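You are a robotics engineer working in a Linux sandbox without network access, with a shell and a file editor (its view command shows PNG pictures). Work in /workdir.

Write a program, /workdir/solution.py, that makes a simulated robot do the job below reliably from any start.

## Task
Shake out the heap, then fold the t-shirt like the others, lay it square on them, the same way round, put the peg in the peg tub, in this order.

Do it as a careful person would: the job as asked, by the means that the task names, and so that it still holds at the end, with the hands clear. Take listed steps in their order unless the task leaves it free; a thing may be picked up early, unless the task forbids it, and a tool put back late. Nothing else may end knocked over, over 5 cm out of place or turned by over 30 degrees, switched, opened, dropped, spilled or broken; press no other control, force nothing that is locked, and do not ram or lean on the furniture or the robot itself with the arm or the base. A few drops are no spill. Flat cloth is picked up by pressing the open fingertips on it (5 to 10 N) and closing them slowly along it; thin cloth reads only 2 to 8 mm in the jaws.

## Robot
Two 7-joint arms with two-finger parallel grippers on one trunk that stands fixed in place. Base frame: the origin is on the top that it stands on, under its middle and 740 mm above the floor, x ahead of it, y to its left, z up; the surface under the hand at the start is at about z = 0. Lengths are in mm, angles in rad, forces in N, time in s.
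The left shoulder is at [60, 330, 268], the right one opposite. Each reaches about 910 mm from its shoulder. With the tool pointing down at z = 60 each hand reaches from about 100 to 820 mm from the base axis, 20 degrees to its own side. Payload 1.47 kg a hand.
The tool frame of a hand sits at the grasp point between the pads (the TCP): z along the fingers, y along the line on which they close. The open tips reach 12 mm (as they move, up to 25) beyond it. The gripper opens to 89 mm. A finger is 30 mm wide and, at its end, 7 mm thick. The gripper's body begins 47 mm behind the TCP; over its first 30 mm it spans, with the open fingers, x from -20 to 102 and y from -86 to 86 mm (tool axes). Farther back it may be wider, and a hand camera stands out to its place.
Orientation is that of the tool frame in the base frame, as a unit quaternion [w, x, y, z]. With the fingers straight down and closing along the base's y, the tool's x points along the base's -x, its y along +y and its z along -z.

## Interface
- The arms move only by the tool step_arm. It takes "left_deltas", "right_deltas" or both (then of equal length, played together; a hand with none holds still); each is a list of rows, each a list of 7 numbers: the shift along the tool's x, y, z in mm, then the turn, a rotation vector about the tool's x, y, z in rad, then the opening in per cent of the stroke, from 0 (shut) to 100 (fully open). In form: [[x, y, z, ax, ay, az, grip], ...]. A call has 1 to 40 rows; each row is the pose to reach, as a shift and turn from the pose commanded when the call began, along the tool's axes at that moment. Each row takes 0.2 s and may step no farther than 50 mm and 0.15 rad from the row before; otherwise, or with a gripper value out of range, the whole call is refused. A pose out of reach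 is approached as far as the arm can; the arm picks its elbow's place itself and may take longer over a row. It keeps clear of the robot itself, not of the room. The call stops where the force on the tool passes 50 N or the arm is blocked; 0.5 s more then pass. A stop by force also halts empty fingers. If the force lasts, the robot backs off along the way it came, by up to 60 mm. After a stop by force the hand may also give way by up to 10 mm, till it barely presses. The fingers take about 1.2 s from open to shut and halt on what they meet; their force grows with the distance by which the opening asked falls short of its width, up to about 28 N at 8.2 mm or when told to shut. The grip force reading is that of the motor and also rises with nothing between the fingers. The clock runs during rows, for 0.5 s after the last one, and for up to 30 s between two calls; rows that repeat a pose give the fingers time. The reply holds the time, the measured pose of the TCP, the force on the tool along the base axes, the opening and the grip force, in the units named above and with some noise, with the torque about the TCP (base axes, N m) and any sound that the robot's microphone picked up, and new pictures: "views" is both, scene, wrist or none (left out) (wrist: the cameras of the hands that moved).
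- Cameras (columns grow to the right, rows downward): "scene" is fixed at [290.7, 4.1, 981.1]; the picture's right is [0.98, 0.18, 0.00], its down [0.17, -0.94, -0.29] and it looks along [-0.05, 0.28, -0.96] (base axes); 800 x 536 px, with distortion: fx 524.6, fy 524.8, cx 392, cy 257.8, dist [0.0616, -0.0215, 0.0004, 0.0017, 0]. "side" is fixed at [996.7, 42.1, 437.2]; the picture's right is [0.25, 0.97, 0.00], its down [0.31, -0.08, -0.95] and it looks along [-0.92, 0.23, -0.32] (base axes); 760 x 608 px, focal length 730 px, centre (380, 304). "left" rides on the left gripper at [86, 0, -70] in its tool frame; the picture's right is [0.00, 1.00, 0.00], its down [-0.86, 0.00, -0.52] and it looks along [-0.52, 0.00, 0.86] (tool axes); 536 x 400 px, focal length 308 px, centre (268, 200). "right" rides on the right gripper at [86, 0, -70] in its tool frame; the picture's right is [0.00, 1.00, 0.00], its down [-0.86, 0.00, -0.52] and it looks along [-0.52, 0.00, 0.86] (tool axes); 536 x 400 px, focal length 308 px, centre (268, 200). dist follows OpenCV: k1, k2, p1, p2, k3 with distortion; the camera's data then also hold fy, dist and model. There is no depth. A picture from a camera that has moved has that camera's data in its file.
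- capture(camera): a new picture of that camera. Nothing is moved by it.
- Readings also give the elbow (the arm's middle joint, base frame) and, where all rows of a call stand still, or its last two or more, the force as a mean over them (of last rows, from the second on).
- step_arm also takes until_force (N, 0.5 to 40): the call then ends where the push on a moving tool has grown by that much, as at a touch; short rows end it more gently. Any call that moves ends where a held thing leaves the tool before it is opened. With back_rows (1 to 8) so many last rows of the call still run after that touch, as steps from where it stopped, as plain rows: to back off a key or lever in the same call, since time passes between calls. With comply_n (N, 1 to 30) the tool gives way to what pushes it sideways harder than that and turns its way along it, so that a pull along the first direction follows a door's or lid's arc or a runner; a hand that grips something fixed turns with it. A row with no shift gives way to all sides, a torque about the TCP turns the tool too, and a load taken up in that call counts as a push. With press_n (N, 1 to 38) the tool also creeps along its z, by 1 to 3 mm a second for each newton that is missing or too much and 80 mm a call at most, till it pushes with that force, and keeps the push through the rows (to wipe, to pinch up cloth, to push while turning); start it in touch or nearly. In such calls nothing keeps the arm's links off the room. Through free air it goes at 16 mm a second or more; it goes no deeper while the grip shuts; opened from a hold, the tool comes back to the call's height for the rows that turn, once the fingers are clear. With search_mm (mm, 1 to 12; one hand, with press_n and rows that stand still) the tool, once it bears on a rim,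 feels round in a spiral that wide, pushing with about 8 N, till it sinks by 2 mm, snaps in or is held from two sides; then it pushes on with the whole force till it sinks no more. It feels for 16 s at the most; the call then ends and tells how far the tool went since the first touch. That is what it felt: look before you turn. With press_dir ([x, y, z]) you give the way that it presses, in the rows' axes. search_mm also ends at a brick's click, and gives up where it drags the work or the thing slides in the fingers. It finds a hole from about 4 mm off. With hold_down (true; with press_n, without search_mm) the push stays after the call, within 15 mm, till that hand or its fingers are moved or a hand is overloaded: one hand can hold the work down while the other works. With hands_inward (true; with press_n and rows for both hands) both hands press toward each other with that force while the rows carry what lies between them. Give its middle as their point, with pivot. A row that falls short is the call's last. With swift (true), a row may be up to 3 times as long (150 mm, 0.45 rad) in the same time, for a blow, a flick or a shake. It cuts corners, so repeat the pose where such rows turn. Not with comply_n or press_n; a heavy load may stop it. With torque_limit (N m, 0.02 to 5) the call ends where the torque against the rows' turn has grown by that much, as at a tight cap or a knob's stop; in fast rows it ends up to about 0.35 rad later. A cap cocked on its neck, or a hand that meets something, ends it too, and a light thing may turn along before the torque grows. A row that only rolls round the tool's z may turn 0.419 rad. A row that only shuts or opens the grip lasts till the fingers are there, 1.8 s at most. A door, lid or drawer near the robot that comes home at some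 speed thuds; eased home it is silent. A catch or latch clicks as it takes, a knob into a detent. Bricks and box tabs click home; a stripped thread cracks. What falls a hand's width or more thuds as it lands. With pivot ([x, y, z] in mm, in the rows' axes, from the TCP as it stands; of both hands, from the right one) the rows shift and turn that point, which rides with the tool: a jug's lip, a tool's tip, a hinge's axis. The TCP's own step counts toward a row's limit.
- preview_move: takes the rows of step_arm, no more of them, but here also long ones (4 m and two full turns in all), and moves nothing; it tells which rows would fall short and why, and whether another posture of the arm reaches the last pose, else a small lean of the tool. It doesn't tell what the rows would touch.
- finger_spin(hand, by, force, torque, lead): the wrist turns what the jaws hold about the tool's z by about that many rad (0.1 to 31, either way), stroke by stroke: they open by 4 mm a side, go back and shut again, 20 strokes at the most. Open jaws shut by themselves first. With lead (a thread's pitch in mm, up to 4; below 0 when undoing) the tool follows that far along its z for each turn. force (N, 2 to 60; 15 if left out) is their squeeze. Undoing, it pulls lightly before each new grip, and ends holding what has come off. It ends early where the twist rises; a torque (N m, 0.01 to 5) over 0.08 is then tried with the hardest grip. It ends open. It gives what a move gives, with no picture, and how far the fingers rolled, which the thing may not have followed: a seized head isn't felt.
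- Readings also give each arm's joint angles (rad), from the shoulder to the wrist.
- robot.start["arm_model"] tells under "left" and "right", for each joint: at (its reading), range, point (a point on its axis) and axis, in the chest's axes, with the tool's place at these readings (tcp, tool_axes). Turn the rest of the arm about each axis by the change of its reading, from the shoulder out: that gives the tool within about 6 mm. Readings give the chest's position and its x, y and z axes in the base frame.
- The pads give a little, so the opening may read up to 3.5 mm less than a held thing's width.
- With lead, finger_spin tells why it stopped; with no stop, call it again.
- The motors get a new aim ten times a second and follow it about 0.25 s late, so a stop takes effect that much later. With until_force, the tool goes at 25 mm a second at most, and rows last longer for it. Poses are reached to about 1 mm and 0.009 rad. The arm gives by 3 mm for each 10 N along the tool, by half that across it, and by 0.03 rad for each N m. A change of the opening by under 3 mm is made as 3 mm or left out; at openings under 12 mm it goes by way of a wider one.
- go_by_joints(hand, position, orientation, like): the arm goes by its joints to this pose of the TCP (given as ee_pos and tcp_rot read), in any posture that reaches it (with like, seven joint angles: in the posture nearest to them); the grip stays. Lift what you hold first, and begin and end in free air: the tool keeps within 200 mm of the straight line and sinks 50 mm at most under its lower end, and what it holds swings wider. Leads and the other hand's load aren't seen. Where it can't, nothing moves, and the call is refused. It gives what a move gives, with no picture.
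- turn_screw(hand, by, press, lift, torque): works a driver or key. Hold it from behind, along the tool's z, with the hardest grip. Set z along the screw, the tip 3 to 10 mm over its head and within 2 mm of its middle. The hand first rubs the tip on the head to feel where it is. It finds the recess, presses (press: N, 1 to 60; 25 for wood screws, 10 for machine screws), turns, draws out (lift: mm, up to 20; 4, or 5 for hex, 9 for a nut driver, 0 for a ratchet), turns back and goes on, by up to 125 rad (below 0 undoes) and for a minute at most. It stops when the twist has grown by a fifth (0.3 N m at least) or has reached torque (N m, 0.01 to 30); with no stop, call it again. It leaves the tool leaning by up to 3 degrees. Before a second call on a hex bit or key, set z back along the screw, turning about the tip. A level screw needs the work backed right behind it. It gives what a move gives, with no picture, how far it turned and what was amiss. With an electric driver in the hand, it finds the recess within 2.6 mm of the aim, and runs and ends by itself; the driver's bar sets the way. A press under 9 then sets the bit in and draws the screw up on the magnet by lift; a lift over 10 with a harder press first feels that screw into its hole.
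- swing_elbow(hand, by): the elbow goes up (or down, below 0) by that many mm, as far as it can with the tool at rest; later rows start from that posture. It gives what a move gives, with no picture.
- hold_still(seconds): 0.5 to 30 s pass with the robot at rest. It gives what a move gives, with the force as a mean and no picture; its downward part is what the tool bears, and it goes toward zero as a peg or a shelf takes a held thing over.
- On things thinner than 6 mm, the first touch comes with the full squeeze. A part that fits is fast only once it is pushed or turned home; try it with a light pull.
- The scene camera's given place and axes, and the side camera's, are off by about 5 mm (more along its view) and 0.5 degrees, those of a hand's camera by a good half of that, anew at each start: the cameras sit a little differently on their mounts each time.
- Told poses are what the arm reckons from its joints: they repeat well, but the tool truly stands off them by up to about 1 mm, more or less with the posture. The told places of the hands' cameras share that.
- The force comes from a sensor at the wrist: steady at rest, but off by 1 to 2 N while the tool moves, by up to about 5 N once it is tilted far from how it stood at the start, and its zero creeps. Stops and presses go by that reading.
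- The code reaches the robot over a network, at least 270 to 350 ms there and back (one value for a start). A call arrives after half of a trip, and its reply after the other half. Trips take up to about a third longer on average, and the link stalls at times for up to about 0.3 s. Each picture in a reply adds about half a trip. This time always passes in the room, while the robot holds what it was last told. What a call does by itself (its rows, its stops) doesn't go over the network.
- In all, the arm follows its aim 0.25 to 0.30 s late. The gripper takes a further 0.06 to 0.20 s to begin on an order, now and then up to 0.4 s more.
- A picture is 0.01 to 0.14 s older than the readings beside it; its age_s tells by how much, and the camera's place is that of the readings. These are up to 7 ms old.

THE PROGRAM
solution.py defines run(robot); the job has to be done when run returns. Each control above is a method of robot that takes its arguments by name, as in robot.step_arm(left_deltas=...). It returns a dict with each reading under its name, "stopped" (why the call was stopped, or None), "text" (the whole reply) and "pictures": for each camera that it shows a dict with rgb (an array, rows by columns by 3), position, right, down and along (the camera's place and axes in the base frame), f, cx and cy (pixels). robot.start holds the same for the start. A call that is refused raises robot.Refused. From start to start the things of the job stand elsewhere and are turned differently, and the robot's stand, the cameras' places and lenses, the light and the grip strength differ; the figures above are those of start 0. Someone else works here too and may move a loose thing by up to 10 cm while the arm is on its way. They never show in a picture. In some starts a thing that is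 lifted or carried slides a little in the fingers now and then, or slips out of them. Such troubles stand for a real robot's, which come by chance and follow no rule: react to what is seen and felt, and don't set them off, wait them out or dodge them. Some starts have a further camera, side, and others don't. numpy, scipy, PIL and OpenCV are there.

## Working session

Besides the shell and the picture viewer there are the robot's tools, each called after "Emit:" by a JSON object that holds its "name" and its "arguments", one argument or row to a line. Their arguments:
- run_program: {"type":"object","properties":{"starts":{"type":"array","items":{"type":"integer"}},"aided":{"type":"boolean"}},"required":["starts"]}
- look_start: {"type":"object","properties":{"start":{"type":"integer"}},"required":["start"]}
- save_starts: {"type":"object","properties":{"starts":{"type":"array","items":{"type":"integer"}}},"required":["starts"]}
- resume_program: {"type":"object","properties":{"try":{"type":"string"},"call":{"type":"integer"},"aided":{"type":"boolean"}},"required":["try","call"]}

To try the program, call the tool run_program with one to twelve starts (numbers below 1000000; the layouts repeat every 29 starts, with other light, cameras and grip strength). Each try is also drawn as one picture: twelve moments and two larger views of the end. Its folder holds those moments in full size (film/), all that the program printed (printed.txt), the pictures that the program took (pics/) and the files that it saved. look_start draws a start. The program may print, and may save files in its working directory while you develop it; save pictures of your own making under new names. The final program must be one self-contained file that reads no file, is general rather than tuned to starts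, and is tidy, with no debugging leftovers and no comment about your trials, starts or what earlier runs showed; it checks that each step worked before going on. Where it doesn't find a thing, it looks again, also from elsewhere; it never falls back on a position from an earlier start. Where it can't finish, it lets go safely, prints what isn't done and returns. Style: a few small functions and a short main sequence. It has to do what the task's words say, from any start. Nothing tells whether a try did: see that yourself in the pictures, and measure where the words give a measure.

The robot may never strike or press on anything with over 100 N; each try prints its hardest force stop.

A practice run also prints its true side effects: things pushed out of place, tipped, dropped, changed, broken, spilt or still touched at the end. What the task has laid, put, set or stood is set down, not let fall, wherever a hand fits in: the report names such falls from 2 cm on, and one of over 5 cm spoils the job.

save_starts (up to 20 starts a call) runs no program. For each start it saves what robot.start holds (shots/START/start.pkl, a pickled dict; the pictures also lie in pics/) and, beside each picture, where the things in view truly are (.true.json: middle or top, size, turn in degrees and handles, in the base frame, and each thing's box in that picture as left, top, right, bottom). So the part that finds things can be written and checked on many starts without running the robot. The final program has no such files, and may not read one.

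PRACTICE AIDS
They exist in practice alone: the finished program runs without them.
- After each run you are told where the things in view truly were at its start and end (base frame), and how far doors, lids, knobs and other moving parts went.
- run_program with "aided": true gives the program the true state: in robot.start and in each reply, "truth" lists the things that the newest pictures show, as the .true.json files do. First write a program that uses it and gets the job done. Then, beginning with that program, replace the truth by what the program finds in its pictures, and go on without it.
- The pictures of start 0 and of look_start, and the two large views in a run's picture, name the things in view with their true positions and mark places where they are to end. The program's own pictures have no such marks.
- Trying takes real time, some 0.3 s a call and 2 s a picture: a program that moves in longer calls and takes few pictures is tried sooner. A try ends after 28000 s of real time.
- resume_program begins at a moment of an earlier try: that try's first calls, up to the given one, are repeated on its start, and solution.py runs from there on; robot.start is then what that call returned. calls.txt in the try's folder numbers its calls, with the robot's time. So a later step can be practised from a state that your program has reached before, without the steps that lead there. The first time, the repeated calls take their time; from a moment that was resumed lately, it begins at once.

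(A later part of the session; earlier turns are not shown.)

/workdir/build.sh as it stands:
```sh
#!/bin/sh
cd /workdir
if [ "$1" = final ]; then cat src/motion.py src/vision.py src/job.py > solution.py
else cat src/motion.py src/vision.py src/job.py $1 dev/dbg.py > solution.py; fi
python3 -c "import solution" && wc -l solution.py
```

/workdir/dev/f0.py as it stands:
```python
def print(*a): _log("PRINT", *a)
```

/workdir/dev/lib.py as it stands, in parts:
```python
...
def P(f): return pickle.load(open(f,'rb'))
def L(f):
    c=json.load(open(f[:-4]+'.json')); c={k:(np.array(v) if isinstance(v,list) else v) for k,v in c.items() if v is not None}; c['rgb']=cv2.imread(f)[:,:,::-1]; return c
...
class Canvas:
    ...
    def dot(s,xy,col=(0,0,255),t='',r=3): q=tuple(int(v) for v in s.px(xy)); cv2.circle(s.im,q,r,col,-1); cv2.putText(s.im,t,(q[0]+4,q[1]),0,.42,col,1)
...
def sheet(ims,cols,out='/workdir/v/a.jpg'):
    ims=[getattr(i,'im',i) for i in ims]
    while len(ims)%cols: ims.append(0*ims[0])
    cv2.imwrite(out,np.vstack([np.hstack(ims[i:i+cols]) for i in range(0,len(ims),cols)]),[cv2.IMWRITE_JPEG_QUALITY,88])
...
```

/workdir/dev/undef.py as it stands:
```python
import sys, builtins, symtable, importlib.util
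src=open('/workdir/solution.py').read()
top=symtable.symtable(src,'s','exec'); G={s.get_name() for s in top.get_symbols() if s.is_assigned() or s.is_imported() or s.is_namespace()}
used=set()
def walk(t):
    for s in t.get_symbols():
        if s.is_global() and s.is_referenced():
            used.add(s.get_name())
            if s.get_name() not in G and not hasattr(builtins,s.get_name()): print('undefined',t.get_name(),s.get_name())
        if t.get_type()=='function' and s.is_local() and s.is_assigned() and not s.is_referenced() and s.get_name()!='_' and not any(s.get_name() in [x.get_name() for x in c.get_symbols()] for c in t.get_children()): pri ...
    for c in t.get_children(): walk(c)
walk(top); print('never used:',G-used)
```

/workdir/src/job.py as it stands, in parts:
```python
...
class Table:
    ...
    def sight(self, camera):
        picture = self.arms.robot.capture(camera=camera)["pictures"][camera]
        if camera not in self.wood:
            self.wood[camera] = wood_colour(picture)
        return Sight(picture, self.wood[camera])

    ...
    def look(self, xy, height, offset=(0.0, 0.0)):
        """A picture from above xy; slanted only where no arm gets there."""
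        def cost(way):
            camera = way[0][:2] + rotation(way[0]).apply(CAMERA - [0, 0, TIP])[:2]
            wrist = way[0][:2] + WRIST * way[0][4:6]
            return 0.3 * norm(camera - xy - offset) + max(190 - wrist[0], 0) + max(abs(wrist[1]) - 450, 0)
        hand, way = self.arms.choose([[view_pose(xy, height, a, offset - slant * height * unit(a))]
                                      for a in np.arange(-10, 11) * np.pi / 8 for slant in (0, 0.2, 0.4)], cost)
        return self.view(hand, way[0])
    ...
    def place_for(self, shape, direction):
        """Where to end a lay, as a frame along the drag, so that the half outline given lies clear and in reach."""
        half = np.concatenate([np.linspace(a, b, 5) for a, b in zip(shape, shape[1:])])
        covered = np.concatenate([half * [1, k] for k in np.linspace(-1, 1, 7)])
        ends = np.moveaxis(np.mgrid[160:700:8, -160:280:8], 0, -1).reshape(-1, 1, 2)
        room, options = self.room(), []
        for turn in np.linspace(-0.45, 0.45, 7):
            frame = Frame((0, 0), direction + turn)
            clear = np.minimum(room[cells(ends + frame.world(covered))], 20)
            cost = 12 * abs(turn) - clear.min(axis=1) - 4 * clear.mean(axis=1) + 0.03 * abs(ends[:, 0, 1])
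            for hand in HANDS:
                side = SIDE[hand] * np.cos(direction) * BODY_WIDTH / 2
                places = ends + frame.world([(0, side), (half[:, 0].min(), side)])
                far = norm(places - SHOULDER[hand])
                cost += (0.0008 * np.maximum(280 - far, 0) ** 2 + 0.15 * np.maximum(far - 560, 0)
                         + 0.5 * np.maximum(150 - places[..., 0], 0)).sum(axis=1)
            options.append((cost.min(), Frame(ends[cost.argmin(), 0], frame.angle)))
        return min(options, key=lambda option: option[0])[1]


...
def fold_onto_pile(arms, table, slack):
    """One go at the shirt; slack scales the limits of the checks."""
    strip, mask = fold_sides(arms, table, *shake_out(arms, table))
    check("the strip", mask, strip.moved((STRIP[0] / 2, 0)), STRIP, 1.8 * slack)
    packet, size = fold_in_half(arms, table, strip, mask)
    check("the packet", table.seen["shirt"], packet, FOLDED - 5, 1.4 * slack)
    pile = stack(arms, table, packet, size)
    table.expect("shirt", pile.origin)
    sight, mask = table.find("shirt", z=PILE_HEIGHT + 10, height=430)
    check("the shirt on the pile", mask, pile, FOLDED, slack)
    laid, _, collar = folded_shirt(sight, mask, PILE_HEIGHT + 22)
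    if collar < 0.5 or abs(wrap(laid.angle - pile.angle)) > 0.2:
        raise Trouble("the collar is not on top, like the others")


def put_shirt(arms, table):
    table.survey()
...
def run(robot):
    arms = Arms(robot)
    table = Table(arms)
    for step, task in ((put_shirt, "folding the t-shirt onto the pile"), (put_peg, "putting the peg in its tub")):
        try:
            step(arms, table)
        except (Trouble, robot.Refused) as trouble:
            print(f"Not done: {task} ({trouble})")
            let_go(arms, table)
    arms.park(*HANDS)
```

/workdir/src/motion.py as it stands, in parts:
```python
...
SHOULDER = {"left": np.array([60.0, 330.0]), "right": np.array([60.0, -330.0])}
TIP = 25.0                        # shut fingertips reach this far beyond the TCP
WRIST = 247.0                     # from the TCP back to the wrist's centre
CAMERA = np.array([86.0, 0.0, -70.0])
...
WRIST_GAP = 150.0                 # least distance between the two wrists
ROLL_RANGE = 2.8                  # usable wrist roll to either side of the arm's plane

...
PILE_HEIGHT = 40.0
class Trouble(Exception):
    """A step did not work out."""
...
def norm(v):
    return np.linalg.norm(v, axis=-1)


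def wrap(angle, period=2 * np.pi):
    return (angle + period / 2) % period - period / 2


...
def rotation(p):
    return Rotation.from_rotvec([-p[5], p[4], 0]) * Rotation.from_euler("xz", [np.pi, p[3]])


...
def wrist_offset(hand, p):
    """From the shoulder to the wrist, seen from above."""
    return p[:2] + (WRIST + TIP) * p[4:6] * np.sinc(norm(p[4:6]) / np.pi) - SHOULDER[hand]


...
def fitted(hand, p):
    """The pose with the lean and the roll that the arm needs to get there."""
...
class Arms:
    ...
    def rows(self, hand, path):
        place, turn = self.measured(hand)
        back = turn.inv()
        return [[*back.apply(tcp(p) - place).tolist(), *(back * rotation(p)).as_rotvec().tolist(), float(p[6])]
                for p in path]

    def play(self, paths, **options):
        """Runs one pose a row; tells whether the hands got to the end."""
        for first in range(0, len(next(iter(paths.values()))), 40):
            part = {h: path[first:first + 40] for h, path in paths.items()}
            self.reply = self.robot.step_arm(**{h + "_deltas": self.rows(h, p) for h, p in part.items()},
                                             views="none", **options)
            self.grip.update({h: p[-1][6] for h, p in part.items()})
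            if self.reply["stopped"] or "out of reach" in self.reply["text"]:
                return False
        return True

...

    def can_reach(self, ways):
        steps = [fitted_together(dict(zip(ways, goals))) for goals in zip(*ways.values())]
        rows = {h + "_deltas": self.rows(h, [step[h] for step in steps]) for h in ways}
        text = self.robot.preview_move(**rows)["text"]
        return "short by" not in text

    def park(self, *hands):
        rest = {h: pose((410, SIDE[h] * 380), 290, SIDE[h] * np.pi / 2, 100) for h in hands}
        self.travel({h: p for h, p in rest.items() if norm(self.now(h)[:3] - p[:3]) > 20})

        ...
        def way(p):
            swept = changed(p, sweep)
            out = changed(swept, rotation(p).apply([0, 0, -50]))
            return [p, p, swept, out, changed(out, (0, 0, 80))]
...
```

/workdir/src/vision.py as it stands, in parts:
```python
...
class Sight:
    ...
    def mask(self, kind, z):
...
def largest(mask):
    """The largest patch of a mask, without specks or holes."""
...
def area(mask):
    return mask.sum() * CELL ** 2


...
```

```bash
cd /workdir && grep -hoE "^[0-9]+ [a-z_]+ |'the (right|left) [a-z ]+ (leant|hit|struck)[^']*'" runs/033_start40/log.txt runs/033_start45/log.txt | grep -B1 "'the" | paste -sd' ' | cut -c1-900; grep -lE "leant|hardest press" runs/033*/log.txt runs/027*/log.txt; grep -A3 -B2 "held thing left" runs/033_start3[36]/log.txt | sed 's/\[\[.*//' | cut -c1-200 | head -8; python3 - <<'E'
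exec(open('/workdir/dev/lib.py').read())
fs=sorted(glob.glob('/workdir/runs/033_start45/pics/*.png'))
fs=[f for f in fs if int(os.path.basename(f)[:3])>=182]; print([os.path.basename(f) for f in fs][:12])
ims=[cv2.resize(cv2.imread(f),(536,400)) for f in [fs[1],fs[2],fs[4]]]
ims+=[cv2.resize(cv2.imread(f),(536,400)) for f in [[f for f in fs if 'scene' in f][0],[f for f in fs if 'right' in f][6],[f for f in fs if 'right' in f][7]]]
sheet(ims,3)
E
```

```text
136 step  'the left wrist leant on something, up to 57 N' -- 183 go_b  'the right forearm leant on something, up to 34 N' 184 step  'the right forearm leant on something, up to 14 N' -- 186 go_b  'the right forearm leant on something, up to 5 N' -- 194 go_b  'the right forearm leant on something, up to 21 N'
runs/033_start40/log.txt
runs/033_start45/log.txt
runs/033_start33/log.txt-176 step 429.6 l[383, 472, 28] F[0.0, -0.1, 0.2] w48.8 e[119, 367, 558]  
runs/033_start33/log.txt-177 step 431.9 l[383, 472, 28] F[-0.2, 0.0, 0.2] w17.2 e[118, 367, 558]  
runs/033_start33/log.txt:178 step 434.1 l[278, 504, 92] F[-0.1, 0.0, -0.2] w0.0 e[32, 250, 553] ['stopped in row 7 (left hand): the held thing left the tool; the commanded pose is now the measured one
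runs/033_start33/log.txt:!! carry_peg stopped in row 7 (left hand): the held thing left the tool; the commanded pose is now the measured one
runs/033_start33/log.txt:PRINT Trying again: stopped in row 7 (left hand): the held thing left the tool; the commanded pose is now the measured one
runs/033_start33/log.txt-179 step 437.8 l[281, 506, 222] F[0.5, 0.1, -0.1] w48.8 e[9, 217, 539]  
runs/033_start33/log.txt-180 go_b 439.6 l[292, 492, 257] F[-0.4, -0.2, -0.2] w48.8 e[16, 303, 561] r[410, -380, 315] F[0.1, 0.3, 0.0] w88.8 e[-14, -318, 556]  
runs/033_start33/log.txt-181 step 441.1 l[292, 492, 256] F[-0.3, -0.2, -0.1] w88.8 e[16, 303, 561]  
['195_left.png', '205_left.png', '216_left.png', '221_right.png', '225_right.png', '229_right.png', '233_right.png', '236_right.png', '240_right.png', '243_right.png', '246_right.png', '249_right.png']Traceback (most recent call last):
  File "<stdin>", line 5, in <module>
IndexError: list index out of range
```

View /workdir/v/a.jpg

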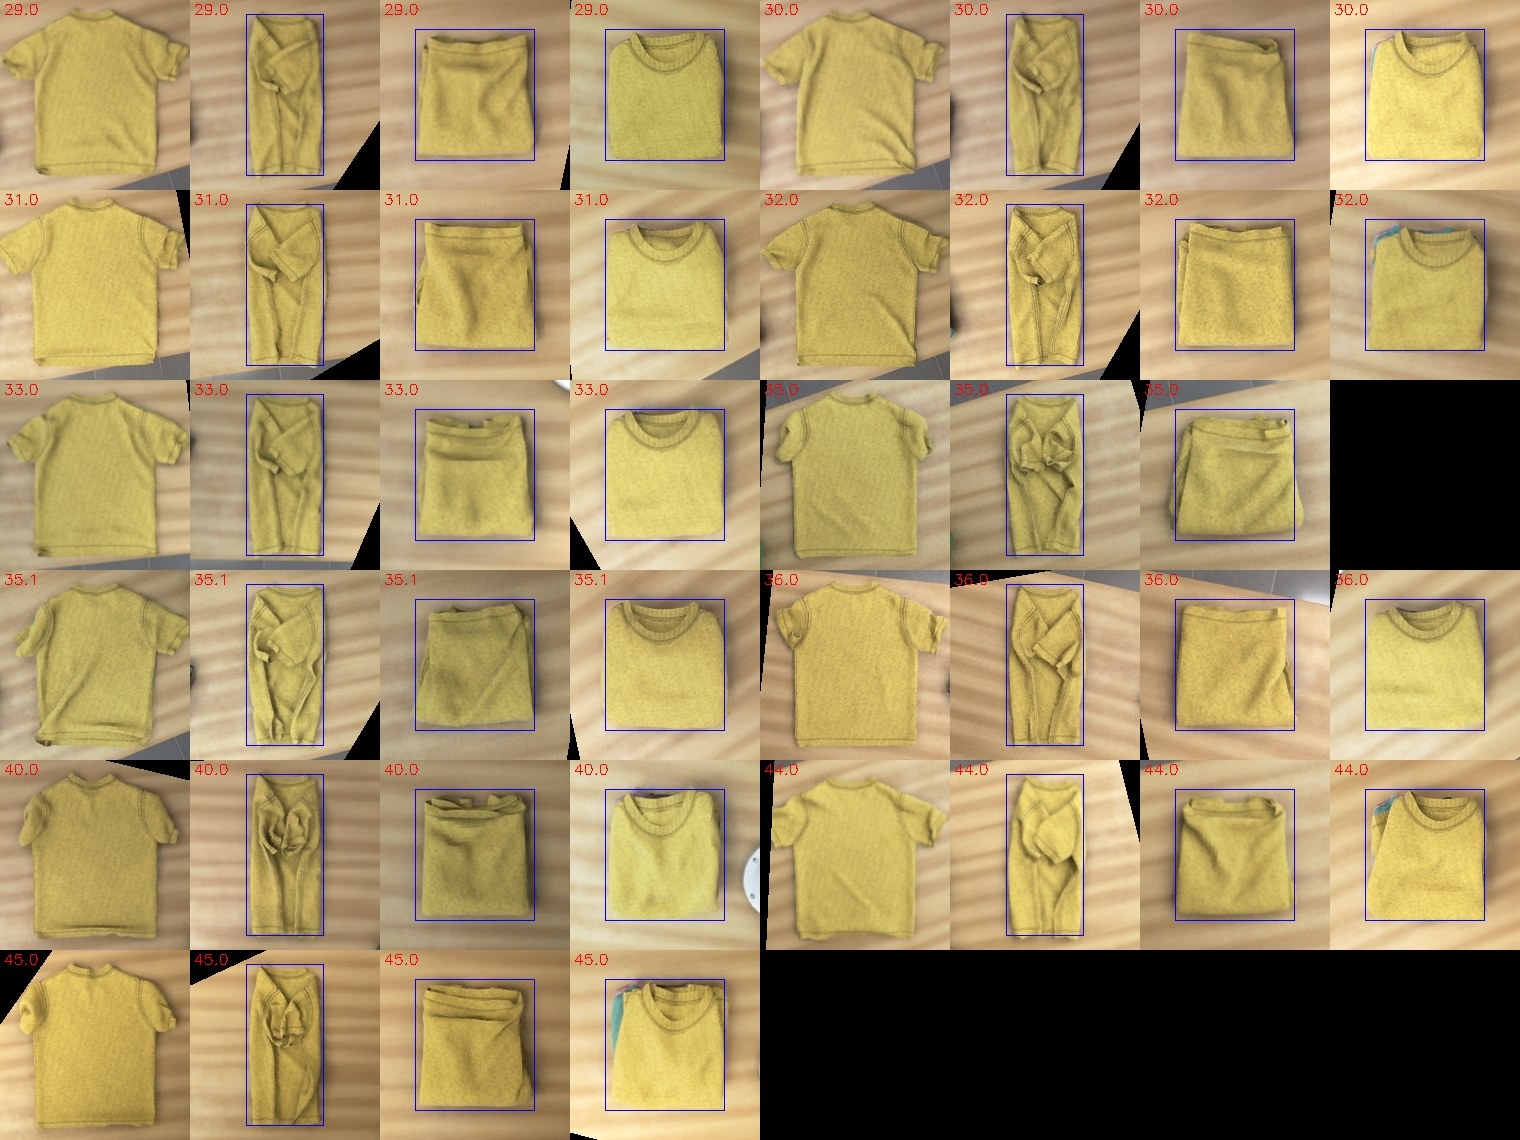

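```bash
cd /workdir && sed -n '/^13[3-8] /p' runs/033_start40/log.txt | sed 's/\[\[.*//' | cut -c1-190; grep -E "^(>>|<<) (slide|drag_up|flip)" runs/033_start40/log.txt | cut -c1-100;  python3 - <<'E'
exec(open('/workdir/dev/lib.py').read())
d='/workdir/runs/033_start45/'
caps=[int(l.split()[0]) for l in open(d+'log.txt') if ' capture ' in l]
fs=[f for f in sorted(glob.glob(d+'pics/*.png')) if not os.path.basename(f).startswith('000')][-len(caps):]
F=dict(zip(caps,fs)); ks=[185,189,[k for k in caps if k>194][0]]
sheet([cv2.resize(cv2.imread(F[k]),(482,360)) for k in ks],3)
E
```

```text
133 step 336.2 l[247, 167, 30] F[-0.1, 0.1, 0.1] w34.0 e[1, 319, 560] r[244, 63, 31] F[0.3, -0.1, 0.5] w33.1 e[142, -243, 541]  
134 step 342.4 l[248, 165, 29] F[-0.7, -0.1, 5.6] w3.6 e[6, 318, 561] r[245, 65, 28] F[-1.0, -1.2, 8.5] w4.3 e[143, -240, 539]  
135 step 347.9 l[558, 159, 45] F[-0.4, -0.4, -0.2] w3.6 e[310, 299, 426] r[552, 52, 46] F[0.2, 0.2, -0.1] w4.3 e[309, -224, 391]  
136 step 351.2 l[570, 161, 52] F[0.0, -0.2, -0.1] w21.6 e[317, 296, 414] r[581, 50, 55] F[0.3, -0.4, -0.3] w21.2 e[314, -222, 379] ['the left wrist leant on something, up to 57 N', 'hardest 
137 go_b 354.2 l[570, 161, 52] F[0.0, 0.0, -0.2] w21.6 e[317, 296, 414] r[409, -380, 315] F[0.5, -0.2, 0.3] w21.2 e[-13, -319, 556] ['hardest press of base, trunk or arm so far: 56 N', 'stop
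138 step 356.4 r[411, -379, 315] F[0.0, 0.0, 0.3] w88.7 e[-12, -320, 557] ['hardest press of base, trunk or arm so far: 56 N', 'stops so far: 1'] 
>> slide (,F(104,156,0),F(476,19,0),60)
<< slide None
>> flip_onto (,F(493,106,180),[161.1, 145.6],F(493,106,0),0)
<< flip_onto None
>> slide (,F(509,102,3),F(307,528,184),20)
<< slide None
>> drag_up (,F(307,527,-177),[166.0, 151.9],F(96,513,184))
<< drag_up None
```

View /workdir/v/a.jpg

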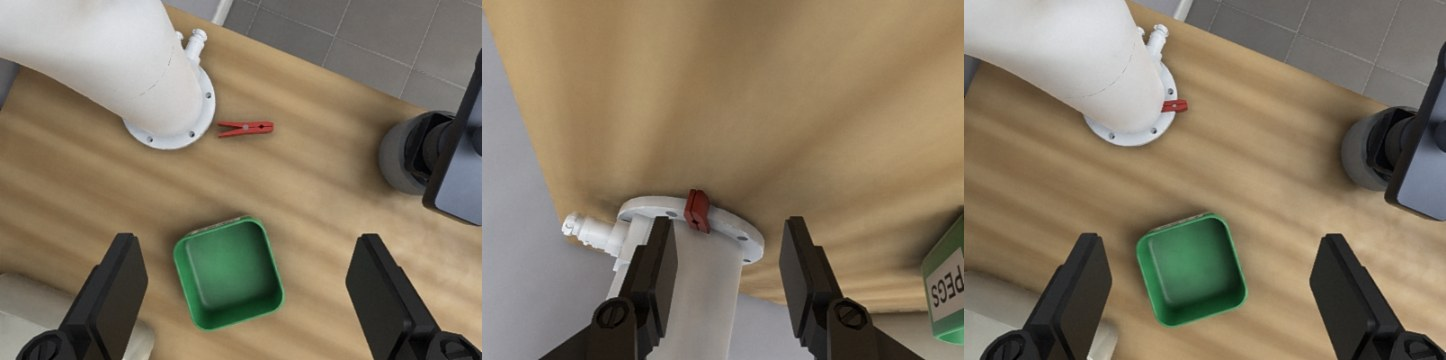

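```bash
cd /workdir && sed -n '/>> fold_in_half/,/<< fold_in_half/p' runs/033_start40/log.txt | sed 's/\[\[.*//; s/F\[[^]]*\]//g' | cut -c1-120 | sed -n '7,9p'; python3 - <<'E'
exec(open('/workdir/dev/lib.py').read())
ims=[]
for s in (40,45):
    d=f'/workdir/runs/033_start{s}/'
    fs=[f for f in sorted(glob.glob(d+'pics/*.png')) if not os.path.basename(f).startswith('000')][:5]
    acc=None
    for f in [fs[4],fs[1],fs[3],fs[0],fs[2]]:
        c=Canvas(L(f),(350,0),750,res=2.6,z=0)
        if acc is None: acc=c
        else: m=c.im.any(axis=2); acc.im[m]=c.im[m]
    for x in range(0,901,100): acc.dot((x,0),t=str(x),r=2)
    for y in range(-600,601,200): acc.dot((700,y),t=str(y),r=2)
    ims.append(acc.im)
sheet(ims,2)
E
```

```text
134 step 342.4 l[248, 165, 29]  w3.6 e[6, 318, 561] r[245, 65, 28]  w4.3 e[143, -240, 539]  
135 step 347.9 l[558, 159, 45]  w3.6 e[310, 299, 426] r[552, 52, 46]  w4.3 e[309, -224, 391]  
136 step 351.2 l[570, 161, 52]  w21.6 e[317, 296, 414] r[581, 50, 55]  w21.2 e[314, -222, 379] ['the left wrist leant on
```

View /workdir/v/a.jpg

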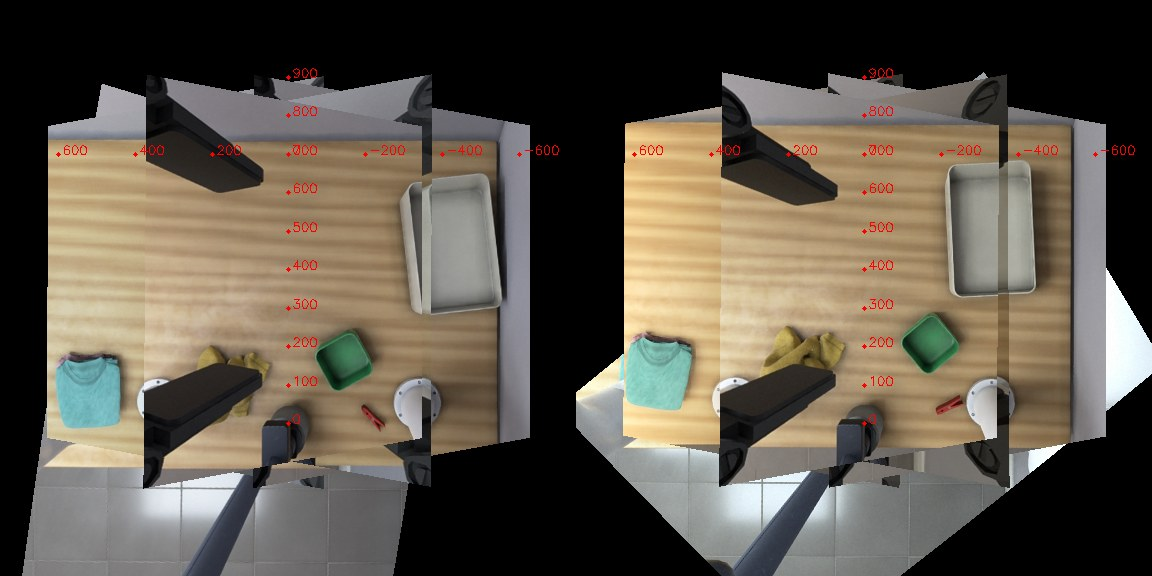

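```bash
cd /workdir
python3 - <<'E'
j=open('src/job.py').read()
j=j.replace('''            wrist = way[0][:2] + WRIST * way[0][4:6]
            return 0.3 * norm(camera - xy - offset) + max(190 - wrist[0], 0) + max(abs(wrist[1]) - 450, 0)
''','''            wrist = way[0][:2] + WRIST * way[0][4:6]
            cramped = max(350 - min(norm(wrist - shoulder) for shoulder in SHOULDER.values()), 0)
            return 0.3 * norm(camera - xy - offset) + 0.6 * cramped + norm(wrist - np.clip(wrist, *WRIST_ROOM))
''')
j=j.replace('''                         + 0.5 * np.maximum(150 - places[..., 0], 0)).sum(axis=1)
''','''                         + 0.5 * np.maximum(150 - places[..., 0], 0)).sum(axis=1)
                cost += 0.2 * np.maximum(places[:, 1, 0] - 505, 0)
''')
j=j.replace('''    if collar < 0.5 or abs(wrap(laid.angle - pile.angle)) > 0.2:
        raise Trouble("the collar is not on top, like the others")
''','''    if collar < 0.5 or abs(wrap(laid.angle - pile.angle)) > 0.2:
        raise Trouble("the collar is not on top, like the others")
    if area(largest(sight.mask("pile", PILE_HEIGHT))) > 4000:
        raise Trouble("the shirt does not cover the pile")
''')
j=j.replace("except (Trouble, robot.Refused) as trouble:","except (Trouble, ValueError) as trouble:")
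open('src/job.py','w').write(j)
m=open('src/motion.py').read()
old=m[m.index('    def can_reach'):m.index('    def park')]
m=m.replace(old,'')
m=m.replace('''            self.reply = self.robot.step_arm(**{h + "_deltas": self.rows(h, p) for h, p in part.items()},
                                             views="none", **options)
''','''            try:
                self.reply = self.robot.step_arm(**{h + "_deltas": self.rows(h, p) for h, p in part.items()},
                                                 views="none", **options)
            except self.robot.Refused:
                return False
''')
m=m.replace('''ROLL_RANGE = 2.8 ''','''WRIST_ROOM = (190, -450), (620, 450)      # where a wrist is clear of the camera's mast and of walls
ROLL_RANGE = 2.8 ''')
open('src/motion.py','w').write(m)
E
cat > dev/lk.py <<'E'
exec(open('/workdir/dev/lib.py').read())
class R: start=P('/workdir/shots/0/start.pkl')
class A(Arms):
    def park(s,*h): pass
class T(Table):
    def view(s,h,p):
        p=fitted(h,p); w=wrist_offset(h,p); cam=p[:3]+rotation(p).apply(CAMERA-[0,0,TIP]); print('  ',h[0],'wrist',(w+SHOULDER[h]).round(),'d',round(norm(w)),'cam off',(cam[:2]-s.xy).round(),end='')
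t=T(A(R))
for xy,h in [((53,-221),360),((25,-212),360),((180,-141),360),((94,520),360),((94,520),430),((218,358),360),((189,532),360),((384,469),360),((557,339),360),((267,-257),360),((267,-257),430),((490,-303),430),((108,152),540),((307,528),400),((330,60),540)]:
    t.xy=np.array(xy,float); print(xy,h,end=''); t.look(t.xy,h); print()
E
python3 dev/lk.py; ./build.sh dev/f0.py; python3 dev/undef.py | grep -v unused; tail -3 runs/033_start40/calls.txt; ls runs/033_start40
```

```text
(53, -221) 360   r wrist [ 378. -221.] d 336 cam off [144.   1.]
(25, -212) 360   r wrist [325. -88.] d 359 cam off [133.  55.]
(180, -141) 360   r wrist [308. -88.] d 347 cam off [0. 0.]
(94, 520) 360   l wrist [394. 396.] d 340 cam off [133. -55.]
(94, 520) 430   l wrist [420. 385.] d 364 cam off [159. -66.]
(218, 358) 360   l wrist [384. 192.] d 353 cam off [ 51. -51.]
(189, 532) 360   l wrist [406. 442.] d 364 cam off [ 67. -28.]
(384, 469) 360   l wrist [512. 416.] d 460 cam off [0. 0.]
(557, 339) 360   l wrist [610. 211.] d 563 cam off [0. 0.]
(267, -257) 360   r wrist [ 395. -310.] d 336 cam off [0. 0.]
(267, -257) 430   r wrist [ 395. -310.] d 336 cam off [0. 0.]
(490, -303) 430   r wrist [ 618. -356.] d 559 cam off [0. 0.]
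(108, 152) 540   r wrist [359.  48.] d 482 cam off [100. -41.]
(307, 528) 400   l wrist [405. 430.] d 359 cam off [0. 0.]
(330, 60) 540   r wrist [458.   7.] d 522 cam off [0. 0.]
933 solution.py
never used: {'_LOG'}
197 510.7 s go_by_joints
198 512.2 s step_arm
199 512.6 s capture
calls.txt
film
film.png
log.txt
pics
printed.txt
solution.py
```

Emit:
{"name": "run_program", "arguments": {
  "starts": [69,74,37,38,39,46,47,48,49,51,52,55]
}}

```text
start 69: the program ran to its end; ended at 3580 s after 1441 calls; force stops 3, the hardest at 53 N; side effects: none; picture: runs/034_start69/film.png
truly, at the start (base frame, mm): yellow t-shirt middle [108.0, 152.0, 32.0], its own corners (two of the hem, then the upper outer ends) [[163.0, 188.0, 2.0], [123.0, 173.0, 2.0], [29.0, 202.0, 4.0], [144.0, 60.0, 1.0]], the middle of its top edge [28.0, 107.0, 9.0], 25% lying open; peg middle [25.0, -212.0, 8.0], turned 134.0 degrees; peg tub top [180.0, -141.0, 4.0], turned -61.0 degrees; washing basket middle [449.0, -409.0, 38.0], turned -174.0 degrees; peg tub middle [180.0, -141.0, 25.0], turned -61.0 degrees
truly, at the end (base frame, mm): yellow t-shirt middle [318.0, 168.0, 9.0], its own corners (two of the hem, then the upper outer ends) [[159.0, 123.0, 17.0], [166.0, 178.0, 32.0], [349.0, 200.0, 19.0], [374.0, 157.0, 15.0]], the middle of its top edge [475.0, 192.0, 3.0], 50% lying open; peg middle [174.0, -130.0, 12.0], turned 122.0 degrees; peg tub top [181.0, -141.0, 4.0], turned -61.0 degrees; washing basket middle [449.0, -409.0, 38.0], turned -174.0 degrees; peg tub middle [181.0, -141.0, 25.0], turned -61.0 degrees; folded teal t-shirt middle [87.0, 513.0, 30.0], turned -85.0 degrees

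start 74: the program ran to its end; ended at 3579 s after 1519 calls; force stops 0; side effects: peg tub was pushed out of place; picture: runs/034_start74/film.png
truly, at the start (base frame, mm): yellow t-shirt middle [158.0, 152.0, 32.0], its own corners (two of the hem, then the upper outer ends) [[213.0, 188.0, 2.0], [174.0, 173.0, 2.0], [79.0, 201.0, 4.0], [194.0, 60.0, 1.0]], the middle of its top edge [78.0, 107.0, 9.0], 25% lying open; peg middle [53.0, -221.0, 8.0], turned -154.0 degrees; peg tub top [222.0, -171.0, 4.0], turned -50.0 degrees; washing basket middle [491.0, -327.0, 38.0], turned -177.0 degrees; peg tub middle [222.0, -171.0, 25.0], turned -50.0 degrees
truly, at the end (base frame, mm): yellow t-shirt middle [294.0, 157.0, 6.0], its own corners (two of the hem, then the upper outer ends) [[301.0, 181.0, 1.0], [152.0, 239.0, 10.0], [182.0, -21.0, 6.0], [496.0, 224.0, 10.0]], the middle of its top edge [383.0, 39.0, 3.0], 77% lying open; peg middle [326.0, -140.0, 8.0], turned -58.0 degrees; peg tub top [387.0, -119.0, 4.0], turned -58.0 degrees; washing basket middle [491.0, -327.0, 38.0], turned -177.0 degrees; peg tub middle [387.0, -119.0, 25.0], turned -58.0 degrees; folded teal t-shirt middle [126.0, 533.0, 30.0], turned -99.0 degrees; folded pink t-shirt middle [142.0, 526.0, 10.0], turned -101.0 degrees

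start 37: the program ran to its end; ended at 424 s after 186 calls; force stops 0; side effects: none; picture: runs/034_start37/film.png
truly, at the start (base frame, mm): yellow t-shirt middle [392.0, 48.0, 32.0], its own corners (two of the hem, then the upper outer ends) [[337.0, 12.0, 2.0], [376.0, 27.0, 2.0], [471.0, -2.0, 4.0], [356.0, 140.0, 1.0]], the middle of its top edge [472.0, 93.0, 9.0], 25% lying open; peg middle [464.0, 412.0, 8.0], turned 177.0 degrees; peg tub top [303.0, 341.0, 4.0], turned 76.0 degrees; peg tub middle [303.0, 341.0, 25.0], turned 76.0 degrees; folded teal t-shirt middle [416.0, -242.0, 30.0], turned 76.0 degrees; folded pink t-shirt middle [408.0, -235.0, 10.0], turned 74.0 degrees
truly, at the end (base frame, mm): yellow t-shirt middle [441.0, -249.0, 56.0], its own corners (two of the hem, then the upper outer ends) [[366.0, -241.0, 44.0], [375.0, -208.0, 44.0], [462.0, -270.0, 64.0], [471.0, -237.0, 61.0]], the middle of its top edge [360.0, -234.0, 43.0], 25% lying open; peg middle [306.0, 341.0, 12.0], turned 168.0 degrees; peg tub top [303.0, 341.0, 4.0], turned 76.0 degrees; folded teal t-shirt middle [416.0, -242.0, 30.0], turned 76.0 degrees; peg tub middle [303.0, 341.0, 25.0], turned 76.0 degrees; folded pink t-shirt middle [408.0, -235.0, 10.0], turned 74.0 degrees

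start 38: the program ran to its end; ended at 581 s after 245 calls; force stops 0; side effects: none; picture: runs/034_start38/film.png
truly, at the start (base frame, mm): yellow t-shirt middle [342.0, 98.0, 32.0], its own corners (two of the hem, then the upper outer ends) [[287.0, 62.0, 2.0], [326.0, 77.0, 2.0], [421.0, 49.0, 4.0], [306.0, 190.0, 1.0]], the middle of its top edge [422.0, 143.0, 9.0], 25% lying open; peg middle [414.0, 471.0, 8.0], turned -10.0 degrees; peg tub top [286.0, 451.0, 4.0], turned 101.0 degrees; folded teal t-shirt middle [406.0, -173.0, 30.0], turned 59.0 degrees; folded pink t-shirt middle [399.0, -172.0, 10.0], turned 57.0 degrees; peg tub middle [286.0, 451.0, 25.0], turned 101.0 degrees
truly, at the end (base frame, mm): yellow t-shirt middle [429.0, -188.0, 55.0], its own corners (two of the hem, then the upper outer ends) [[344.0, -169.0, 46.0], [381.0, -132.0, 48.0], [416.0, -212.0, 59.0], [437.0, -160.0, 60.0]], the middle of its top edge [346.0, -149.0, 43.0], 28% lying open; peg middle [288.0, 449.0, 12.0], turned 9.0 degrees; peg tub top [286.0, 451.0, 4.0], turned 101.0 degrees; peg tub middle [286.0, 451.0, 25.0], turned 101.0 degrees; folded teal t-shirt middle [407.0, -173.0, 30.0], turned 59.0 degrees; folded pink t-shirt middle [399.0, -172.0, 10.0], turned 57.0 degrees

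start 39: the program ran to its end; ended at 405 s after 177 calls; force stops 0; side effects: none; picture: runs/034_start39/film.png
truly, at the start (base frame, mm): yellow t-shirt middle [278.0, 72.0, 32.0], its own corners (two of the hem, then the upper outer ends) [[333.0, 108.0, 2.0], [294.0, 93.0, 2.0], [199.0, 121.0, 4.0], [314.0, -20.0, 1.0]], the middle of its top edge [198.0, 27.0, 9.0], 25% lying open; peg middle [427.0, 418.0, 8.0], turned -151.0 degrees; peg tub top [210.0, 363.0, 4.0], turned 101.0 degrees; peg tub middle [210.0, 363.0, 25.0], turned 101.0 degrees
truly, at the end (base frame, mm): yellow t-shirt middle [276.0, -291.0, 57.0], its own corners (two of the hem, then the upper outer ends) [[217.0, -341.0, 52.0], [204.0, -272.0, 43.0], [291.0, -305.0, 62.0], [281.0, -332.0, 51.0]], the middle of its top edge [182.0, -292.0, 40.0], 27% lying open; peg middle [217.0, 365.0, 12.0], turned -167.0 degrees; peg tub top [219.0, 365.0, 4.0], turned 101.0 degrees; folded teal t-shirt middle [272.0, -294.0, 30.0], turned 97.0 degrees; folded pink t-shirt middle [263.0, -302.0, 10.0], turned 94.0 degrees; peg tub middle [219.0, 365.0, 25.0], turned 101.0 degrees

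start 46: the program ran to its end; ended at 440 s after 195 calls; force stops 0; side effects: none; picture: runs/034_start46/film.png
truly, at the start (base frame, mm): yellow t-shirt middle [278.0, 72.0, 32.0], its own corners (two of the hem, then the upper outer ends) [[333.0, 108.0, 2.0], [294.0, 93.0, 2.0], [199.0, 121.0, 4.0], [314.0, -20.0, 1.0]], the middle of its top edge [198.0, 27.0, 9.0], 25% lying open; peg middle [407.0, 406.0, 8.0], turned 19.0 degrees; peg tub top [290.0, 446.0, 4.0], turned -171.0 degrees; peg tub middle [290.0, 446.0, 25.0], turned -171.0 degrees; folded teal t-shirt middle [316.0, -228.0, 30.0], turned 115.0 degrees; folded pink t-shirt middle [310.0, -240.0, 10.0], turned 112.0 degrees
truly, at the end (base frame, mm): yellow t-shirt middle [329.0, -223.0, 54.0], its own corners (two of the hem, then the upper outer ends) [[294.0, -295.0, 52.0], [250.0, -223.0, 50.0], [360.0, -249.0, 61.0], [351.0, -229.0, 45.0]], the middle of its top edge [236.0, -251.0, 42.0], 29% lying open; peg middle [291.0, 446.0, 12.0], turned 8.0 degrees; peg tub top [290.0, 446.0, 4.0], turned -171.0 degrees; peg tub middle [290.0, 446.0, 25.0], turned -171.0 degrees; folded teal t-shirt middle [317.0, -227.0, 30.0], turned 114.0 degrees; folded pink t-shirt middle [310.0, -240.0, 10.0], turned 112.0 degrees

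start 47: the program ran to its end; ended at 425 s after 185 calls; force stops 0; side effects: none; picture: runs/034_start47/film.png
truly, at the start (base frame, mm): yellow t-shirt middle [392.0, 48.0, 32.0], its own corners (two of the hem, then the upper outer ends) [[337.0, 12.0, 2.0], [376.0, 27.0, 2.0], [471.0, -2.0, 4.0], [356.0, 140.0, 1.0]], the middle of its top edge [472.0, 93.0, 9.0], 25% lying open; peg middle [432.0, 394.0, 8.0], turned 59.0 degrees; peg tub top [295.0, 359.0, 4.0], turned 76.0 degrees; peg tub middle [295.0, 359.0, 25.0], turned 76.0 degrees; washing basket middle [56.0, 564.0, 38.0], turned 3.0 degrees
truly, at the end (base frame, mm): yellow t-shirt middle [363.0, -273.0, 55.0], its own corners (two of the hem, then the upper outer ends) [[338.0, -342.0, 52.0], [290.0, -283.0, 59.0], [375.0, -289.0, 56.0], [336.0, -261.0, 61.0]], the middle of its top edge [282.0, -314.0, 42.0], 28% lying open; peg middle [296.0, 358.0, 12.0], turned 77.0 degrees; peg tub top [295.0, 359.0, 4.0], turned 76.0 degrees; folded teal t-shirt middle [360.0, -281.0, 30.0], turned 127.0 degrees; peg tub middle [295.0, 359.0, 25.0], turned 76.0 degrees; folded pink t-shirt middle [357.0, -287.0, 10.0], turned 124.0 degrees

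start 48: the program ran to its end; ended at 448 s after 184 calls; force stops 0; side effects: none; picture: runs/034_start48/film.png
truly, at the start (base frame, mm): yellow t-shirt middle [342.0, -2.0, 32.0], its own corners (two of the hem, then the upper outer ends) [[287.0, -38.0, 2.0], [326.0, -23.0, 2.0], [421.0, -51.0, 4.0], [306.0, 90.0, 1.0]], the middle of its top edge [422.0, 43.0, 9.0], 25% lying open; peg middle [429.0, 351.0, 8.0], turned -38.0 degrees; peg tub top [240.0, 353.0, 4.0], turned 94.0 degrees; folded teal t-shirt middle [409.0, -289.0, 30.0], turned 108.0 degrees; peg tub middle [240.0, 353.0, 25.0], turned 94.0 degrees; folded pink t-shirt middle [402.0, -300.0, 10.0], turned 105.0 degrees
truly, at the end (base frame, mm): yellow t-shirt middle [420.0, -289.0, 56.0], its own corners (two of the hem, then the upper outer ends) [[374.0, -346.0, 60.0], [353.0, -269.0, 53.0], [442.0, -292.0, 53.0], [398.0, -275.0, 59.0]], the middle of its top edge [338.0, -317.0, 42.0], 27% lying open; peg middle [248.0, 352.0, 12.0], turned 3.0 degrees; peg tub top [247.0, 353.0, 4.0], turned 94.0 degrees; folded teal t-shirt middle [409.0, -289.0, 30.0], turned 108.0 degrees; folded pink t-shirt middle [402.0, -301.0, 10.0], turned 105.0 degrees; peg tub middle [247.0, 353.0, 25.0], turned 94.0 degrees

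start 49: the program ran to its end; ended at 428 s after 175 calls; force stops 0; side effects: none; picture: runs/034_start49/film.png
truly, at the start (base frame, mm): yellow t-shirt middle [378.0, 72.0, 32.0], its own corners (two of the hem, then the upper outer ends) [[433.0, 108.0, 2.0], [394.0, 93.0, 2.0], [299.0, 121.0, 4.0], [414.0, -20.0, 1.0]], the middle of its top edge [298.0, 27.0, 9.0], 25% lying open; peg middle [447.0, 396.0, 8.0], turned -128.0 degrees; peg tub top [328.0, 408.0, 4.0], turned 96.0 degrees; peg tub middle [328.0, 408.0, 25.0], turned 96.0 degrees; folded teal t-shirt middle [395.0, -274.0, 30.0], turned 103.0 degrees
truly, at the end (base frame, mm): yellow t-shirt middle [407.0, -267.0, 54.0], its own corners (two of the hem, then the upper outer ends) [[359.0, -329.0, 49.0], [333.0, -247.0, 48.0], [423.0, -242.0, 61.0], [421.0, -254.0, 45.0]], the middle of its top edge [311.0, -288.0, 42.0], 29% lying open; peg middle [326.0, 408.0, 12.0], turned -83.0 degrees; peg tub top [328.0, 408.0, 4.0], turned 96.0 degrees; folded teal t-shirt middle [395.0, -274.0, 30.0], turned 103.0 degrees; peg tub middle [328.0, 408.0, 25.0], turned 96.0 degrees; folded pink t-shirt middle [386.0, -286.0, 10.0], turned 100.0 degrees

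start 51: the program ran to its end; ended at 439 s after 185 calls; force stops 0; side effects: none; picture: runs/034_start51/film.png
truly, at the start (base frame, mm): yellow t-shirt middle [342.0, 98.0, 32.0], its own corners (two of the hem, then the upper outer ends) [[287.0, 62.0, 2.0], [326.0, 77.0, 2.0], [421.0, 48.0, 4.0], [306.0, 190.0, 1.0]], the middle of its top edge [422.0, 143.0, 9.0], 25% lying open; peg middle [404.0, 454.0, 8.0], turned 87.0 degrees; peg tub top [272.0, 473.0, 4.0], turned 104.0 degrees; folded teal t-shirt middle [369.0, -176.0, 30.0], turned 76.0 degrees; peg tub middle [272.0, 473.0, 25.0], turned 104.0 degrees; folded pink t-shirt middle [361.0, -169.0, 10.0], turned 73.0 degrees
truly, at the end (base frame, mm): yellow t-shirt middle [386.0, -177.0, 54.0], its own corners (two of the hem, then the upper outer ends) [[303.0, -213.0, 47.0], [333.0, -113.0, 44.0], [370.0, -201.0, 64.0], [370.0, -168.0, 52.0]], the middle of its top edge [292.0, -157.0, 42.0], 29% lying open; peg middle [274.0, 473.0, 12.0], turned 105.0 degrees; peg tub top [272.0, 473.0, 4.0], turned 104.0 degrees; peg tub middle [272.0, 473.0, 25.0], turned 104.0 degrees; folded teal t-shirt middle [370.0, -176.0, 30.0], turned 76.0 degrees; folded pink t-shirt middle [361.0, -169.0, 10.0], turned 73.0 degrees

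start 52: the program ran to its end; ended at 440 s after 181 calls; force stops 0; side effects: none; picture: runs/034_start52/film.png
truly, at the start (base frame, mm): yellow t-shirt middle [392.0, 148.0, 32.0], its own corners (two of the hem, then the upper outer ends) [[337.0, 112.0, 2.0], [376.0, 127.0, 2.0], [471.0, 98.0, 4.0], [356.0, 240.0, 1.0]], the middle of its top edge [472.0, 193.0, 9.0], 25% lying open; peg middle [481.0, 534.0, 8.0], turned 50.0 degrees; peg tub top [325.0, 501.0, 4.0], turned 88.0 degrees; folded teal t-shirt middle [417.0, -110.0, 30.0], turned 94.0 degrees; peg tub middle [325.0, 501.0, 25.0], turned 88.0 degrees; folded pink t-shirt middle [407.0, -116.0, 10.0], turned 91.0 degrees
truly, at the end (base frame, mm): yellow t-shirt middle [440.0, -107.0, 55.0], its own corners (two of the hem, then the upper outer ends) [[356.0, -138.0, 48.0], [363.0, -90.0, 53.0], [476.0, -130.0, 55.0], [446.0, -73.0, 50.0]], the middle of its top edge [350.0, -119.0, 46.0], 25% lying open; peg middle [324.0, 499.0, 12.0], turned 90.0 degrees; peg tub top [325.0, 501.0, 4.0], turned 88.0 degrees; peg tub middle [325.0, 501.0, 25.0], turned 88.0 degrees; folded teal t-shirt middle [417.0, -110.0, 30.0], turned 94.0 degrees; folded pink t-shirt middle [407.0, -116.0, 10.0], turned 91.0 degrees

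start 55: the program ran to its end; ended at 1771 s after 730 calls; force stops 2, the hardest at 74 N; side effects: none; picture: runs/034_start55/film.png
truly, at the start (base frame, mm): yellow t-shirt middle [378.0, 72.0, 32.0], its own corners (two of the hem, then the upper outer ends) [[433.0, 108.0, 2.0], [394.0, 93.0, 2.0], [299.0, 121.0, 4.0], [414.0, -20.0, 1.0]], the middle of its top edge [298.0, 27.0, 9.0], 25% lying open; peg middle [461.0, 428.0, 8.0], turned 62.0 degrees; peg tub top [271.0, 456.0, 4.0], turned 94.0 degrees; peg tub middle [271.0, 456.0, 25.0], turned 94.0 degrees; folded teal t-shirt middle [439.0, -221.0, 30.0], turned 81.0 degrees; folded pink t-shirt middle [431.0, -216.0, 10.0], turned 79.0 degrees; washing basket middle [13.0, 559.0, 38.0], turned 18.0 degrees
truly, at the end (base frame, mm): yellow t-shirt middle [456.0, -224.0, 55.0], its own corners (two of the hem, then the upper outer ends) [[385.0, -247.0, 64.0], [412.0, -192.0, 55.0], [450.0, -239.0, 58.0], [441.0, -204.0, 62.0]], the middle of its top edge [370.0, -211.0, 42.0], 28% lying open; peg middle [271.0, 453.0, 12.0], turned 94.0 degrees; peg tub top [271.0, 456.0, 4.0], turned 94.0 degrees; folded teal t-shirt middle [439.0, -221.0, 30.0], turned 81.0 degrees; peg tub middle [271.0, 456.0, 25.0], turned 94.0 degrees; folded pink t-shirt middle [431.0, -216.0, 10.0], turned 79.0 degrees
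```

```bash
cd /workdir; H=150 python3 dev/fin.py 034 | sed -E 's/\|u[^ ]* v[^ ]*//g' | cut -c1-150; for s in 69 74 55 38; do echo "-- $s"; grep -hE "PRINT|Traceback" runs/034_start$s/log.txt | cut -c7-90 | sort | uniq -c; done; grep -c "leant" runs/034*/log.txt | grep -v ":0"
```

```text
  37.0 TH        w[122 143 155 159 138]   15/13/10 11/7/8 12/9/12 1.00 ok
  38.0 TTTH      w[131 147 155 158 147]   15/9/4 2/2/4 15/14/7 1.00 ok
  39.0 TH        w[140 146 150 151 133]   21/16/5 3/4/5 5/9/6 0.98 ok
  46.0 TH        w[160 161 159 150 138]   25/19/3 7/4/5 11/8/3 1.00 ok
  47.0 TH        w[134 151 161 154 145]   19/13/5 5/3/7 8/10/5 0.99 ok
  48.0 TH        w[132 153 160 166 153]   17/11/5 14/8/9 6/6/7 0.98 ok
  49.0 TH        w[144 159 166 158 148]   18/13/4 12/7/10 15/9/9 0.99 ok
  51.0 TH        w[141 154 156 153 146]   17/11/4 7/4/7 11/8/3 0.99 ok
  52.0 TH        w[131 144 153 148 135]   15/7/2 4/2/6 2/6/5 0.99 ok
  55.0 THH       w[108 142 148 151 136] 17/9/5  stopped in row 4 (left hand): the force on the tool passed its limit at 62 N (the readings are from af
  55.1 TTHHTTHHTHHTTHHTTH  w[132 146 158 159 146]   12/7/4 3/2/3 11/9/4 1.00 ok
  69.0 cTHH      w[  0   0 126 258 263] 11/8/5  something is in the way of a hand
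  69.1 TTHH!HTTHH  w[  0  76 248 304 292]  20/16/3 4/4/3 33/26/7  the shirt on the pile is not neat
  69.2 cTTTH!HTHHH  w[  0   0 232 284 237]   16/10/5 7/4/4 64/53/21 0.98 the shirt on the pile is not neat
  69.3 cTHTTHTH  w[0 0 0 0 0] 9/7/3  something is in the way of a hand
  69.4 TTHHHTTH  w[  0   0   0 158 167] 10/9/6  stopped in row 1 (left hand): the force on the tool passed its limit at 53 N (the readings are from af
  74.0 cTTTH     w[275 270 270 198 127]   15/13/4 2/2/9 16/18/3 0.40 the collar is not on top, like the others
-- 69
      1 Not done: folding the t-shirt onto the pile (stopped in row 1 (left hand): the force
      2 Starting over: something is in the way of a hand
      2 Starting over: the shirt on the pile is not neat
      1 Trying again: a corner was not caught
      1 Trying again: stopped in row 3 (right hand): the force on the tool passed its limit 
-- 74
      1 Not done: folding the t-shirt onto the pile (the shirt would not lie flat)
      1 Not done: putting the peg in its tub (the peg is not in its tub)
      2 Starting over: the collar is not on top, like the others
      2 Starting over: the shirt would not lie flat
     69 Trying again: a pose is out of reach
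      2 Trying again: no corners to take the shirt by
      1 Trying again: stopped in row 2 (right hand): the arm was blocked (forearm on somethi
      1 Trying again: stopped in row 2 (right hand): the arm was blocked; the commanded pose
      1 Trying again: stopped in row 8 (right hand): the arm was blocked; the commanded pose
      1 Trying again: the peg was not caught
-- 55
      1 Starting over: stopped in row 4 (left hand): the force on the tool passed its limit 
-- 38
runs/034_start74/log.txt:11Traceback (most recent call last):
  File "/workdir/dev/fin.py", line 34, in <module>
    if j>1: T+=f" |u{q[:,0].min():.0f}..{q[:,0].max():.0f} v{q[:,1].min():.0f}..{q[:,1].max():.0f}"
                     ~~~~~~~~~~^^
    return umr_minimum(a, axis, None, out, keepdims, initial, where)
ValueError: zero-size array to reduction operation minimum which has no identity
```

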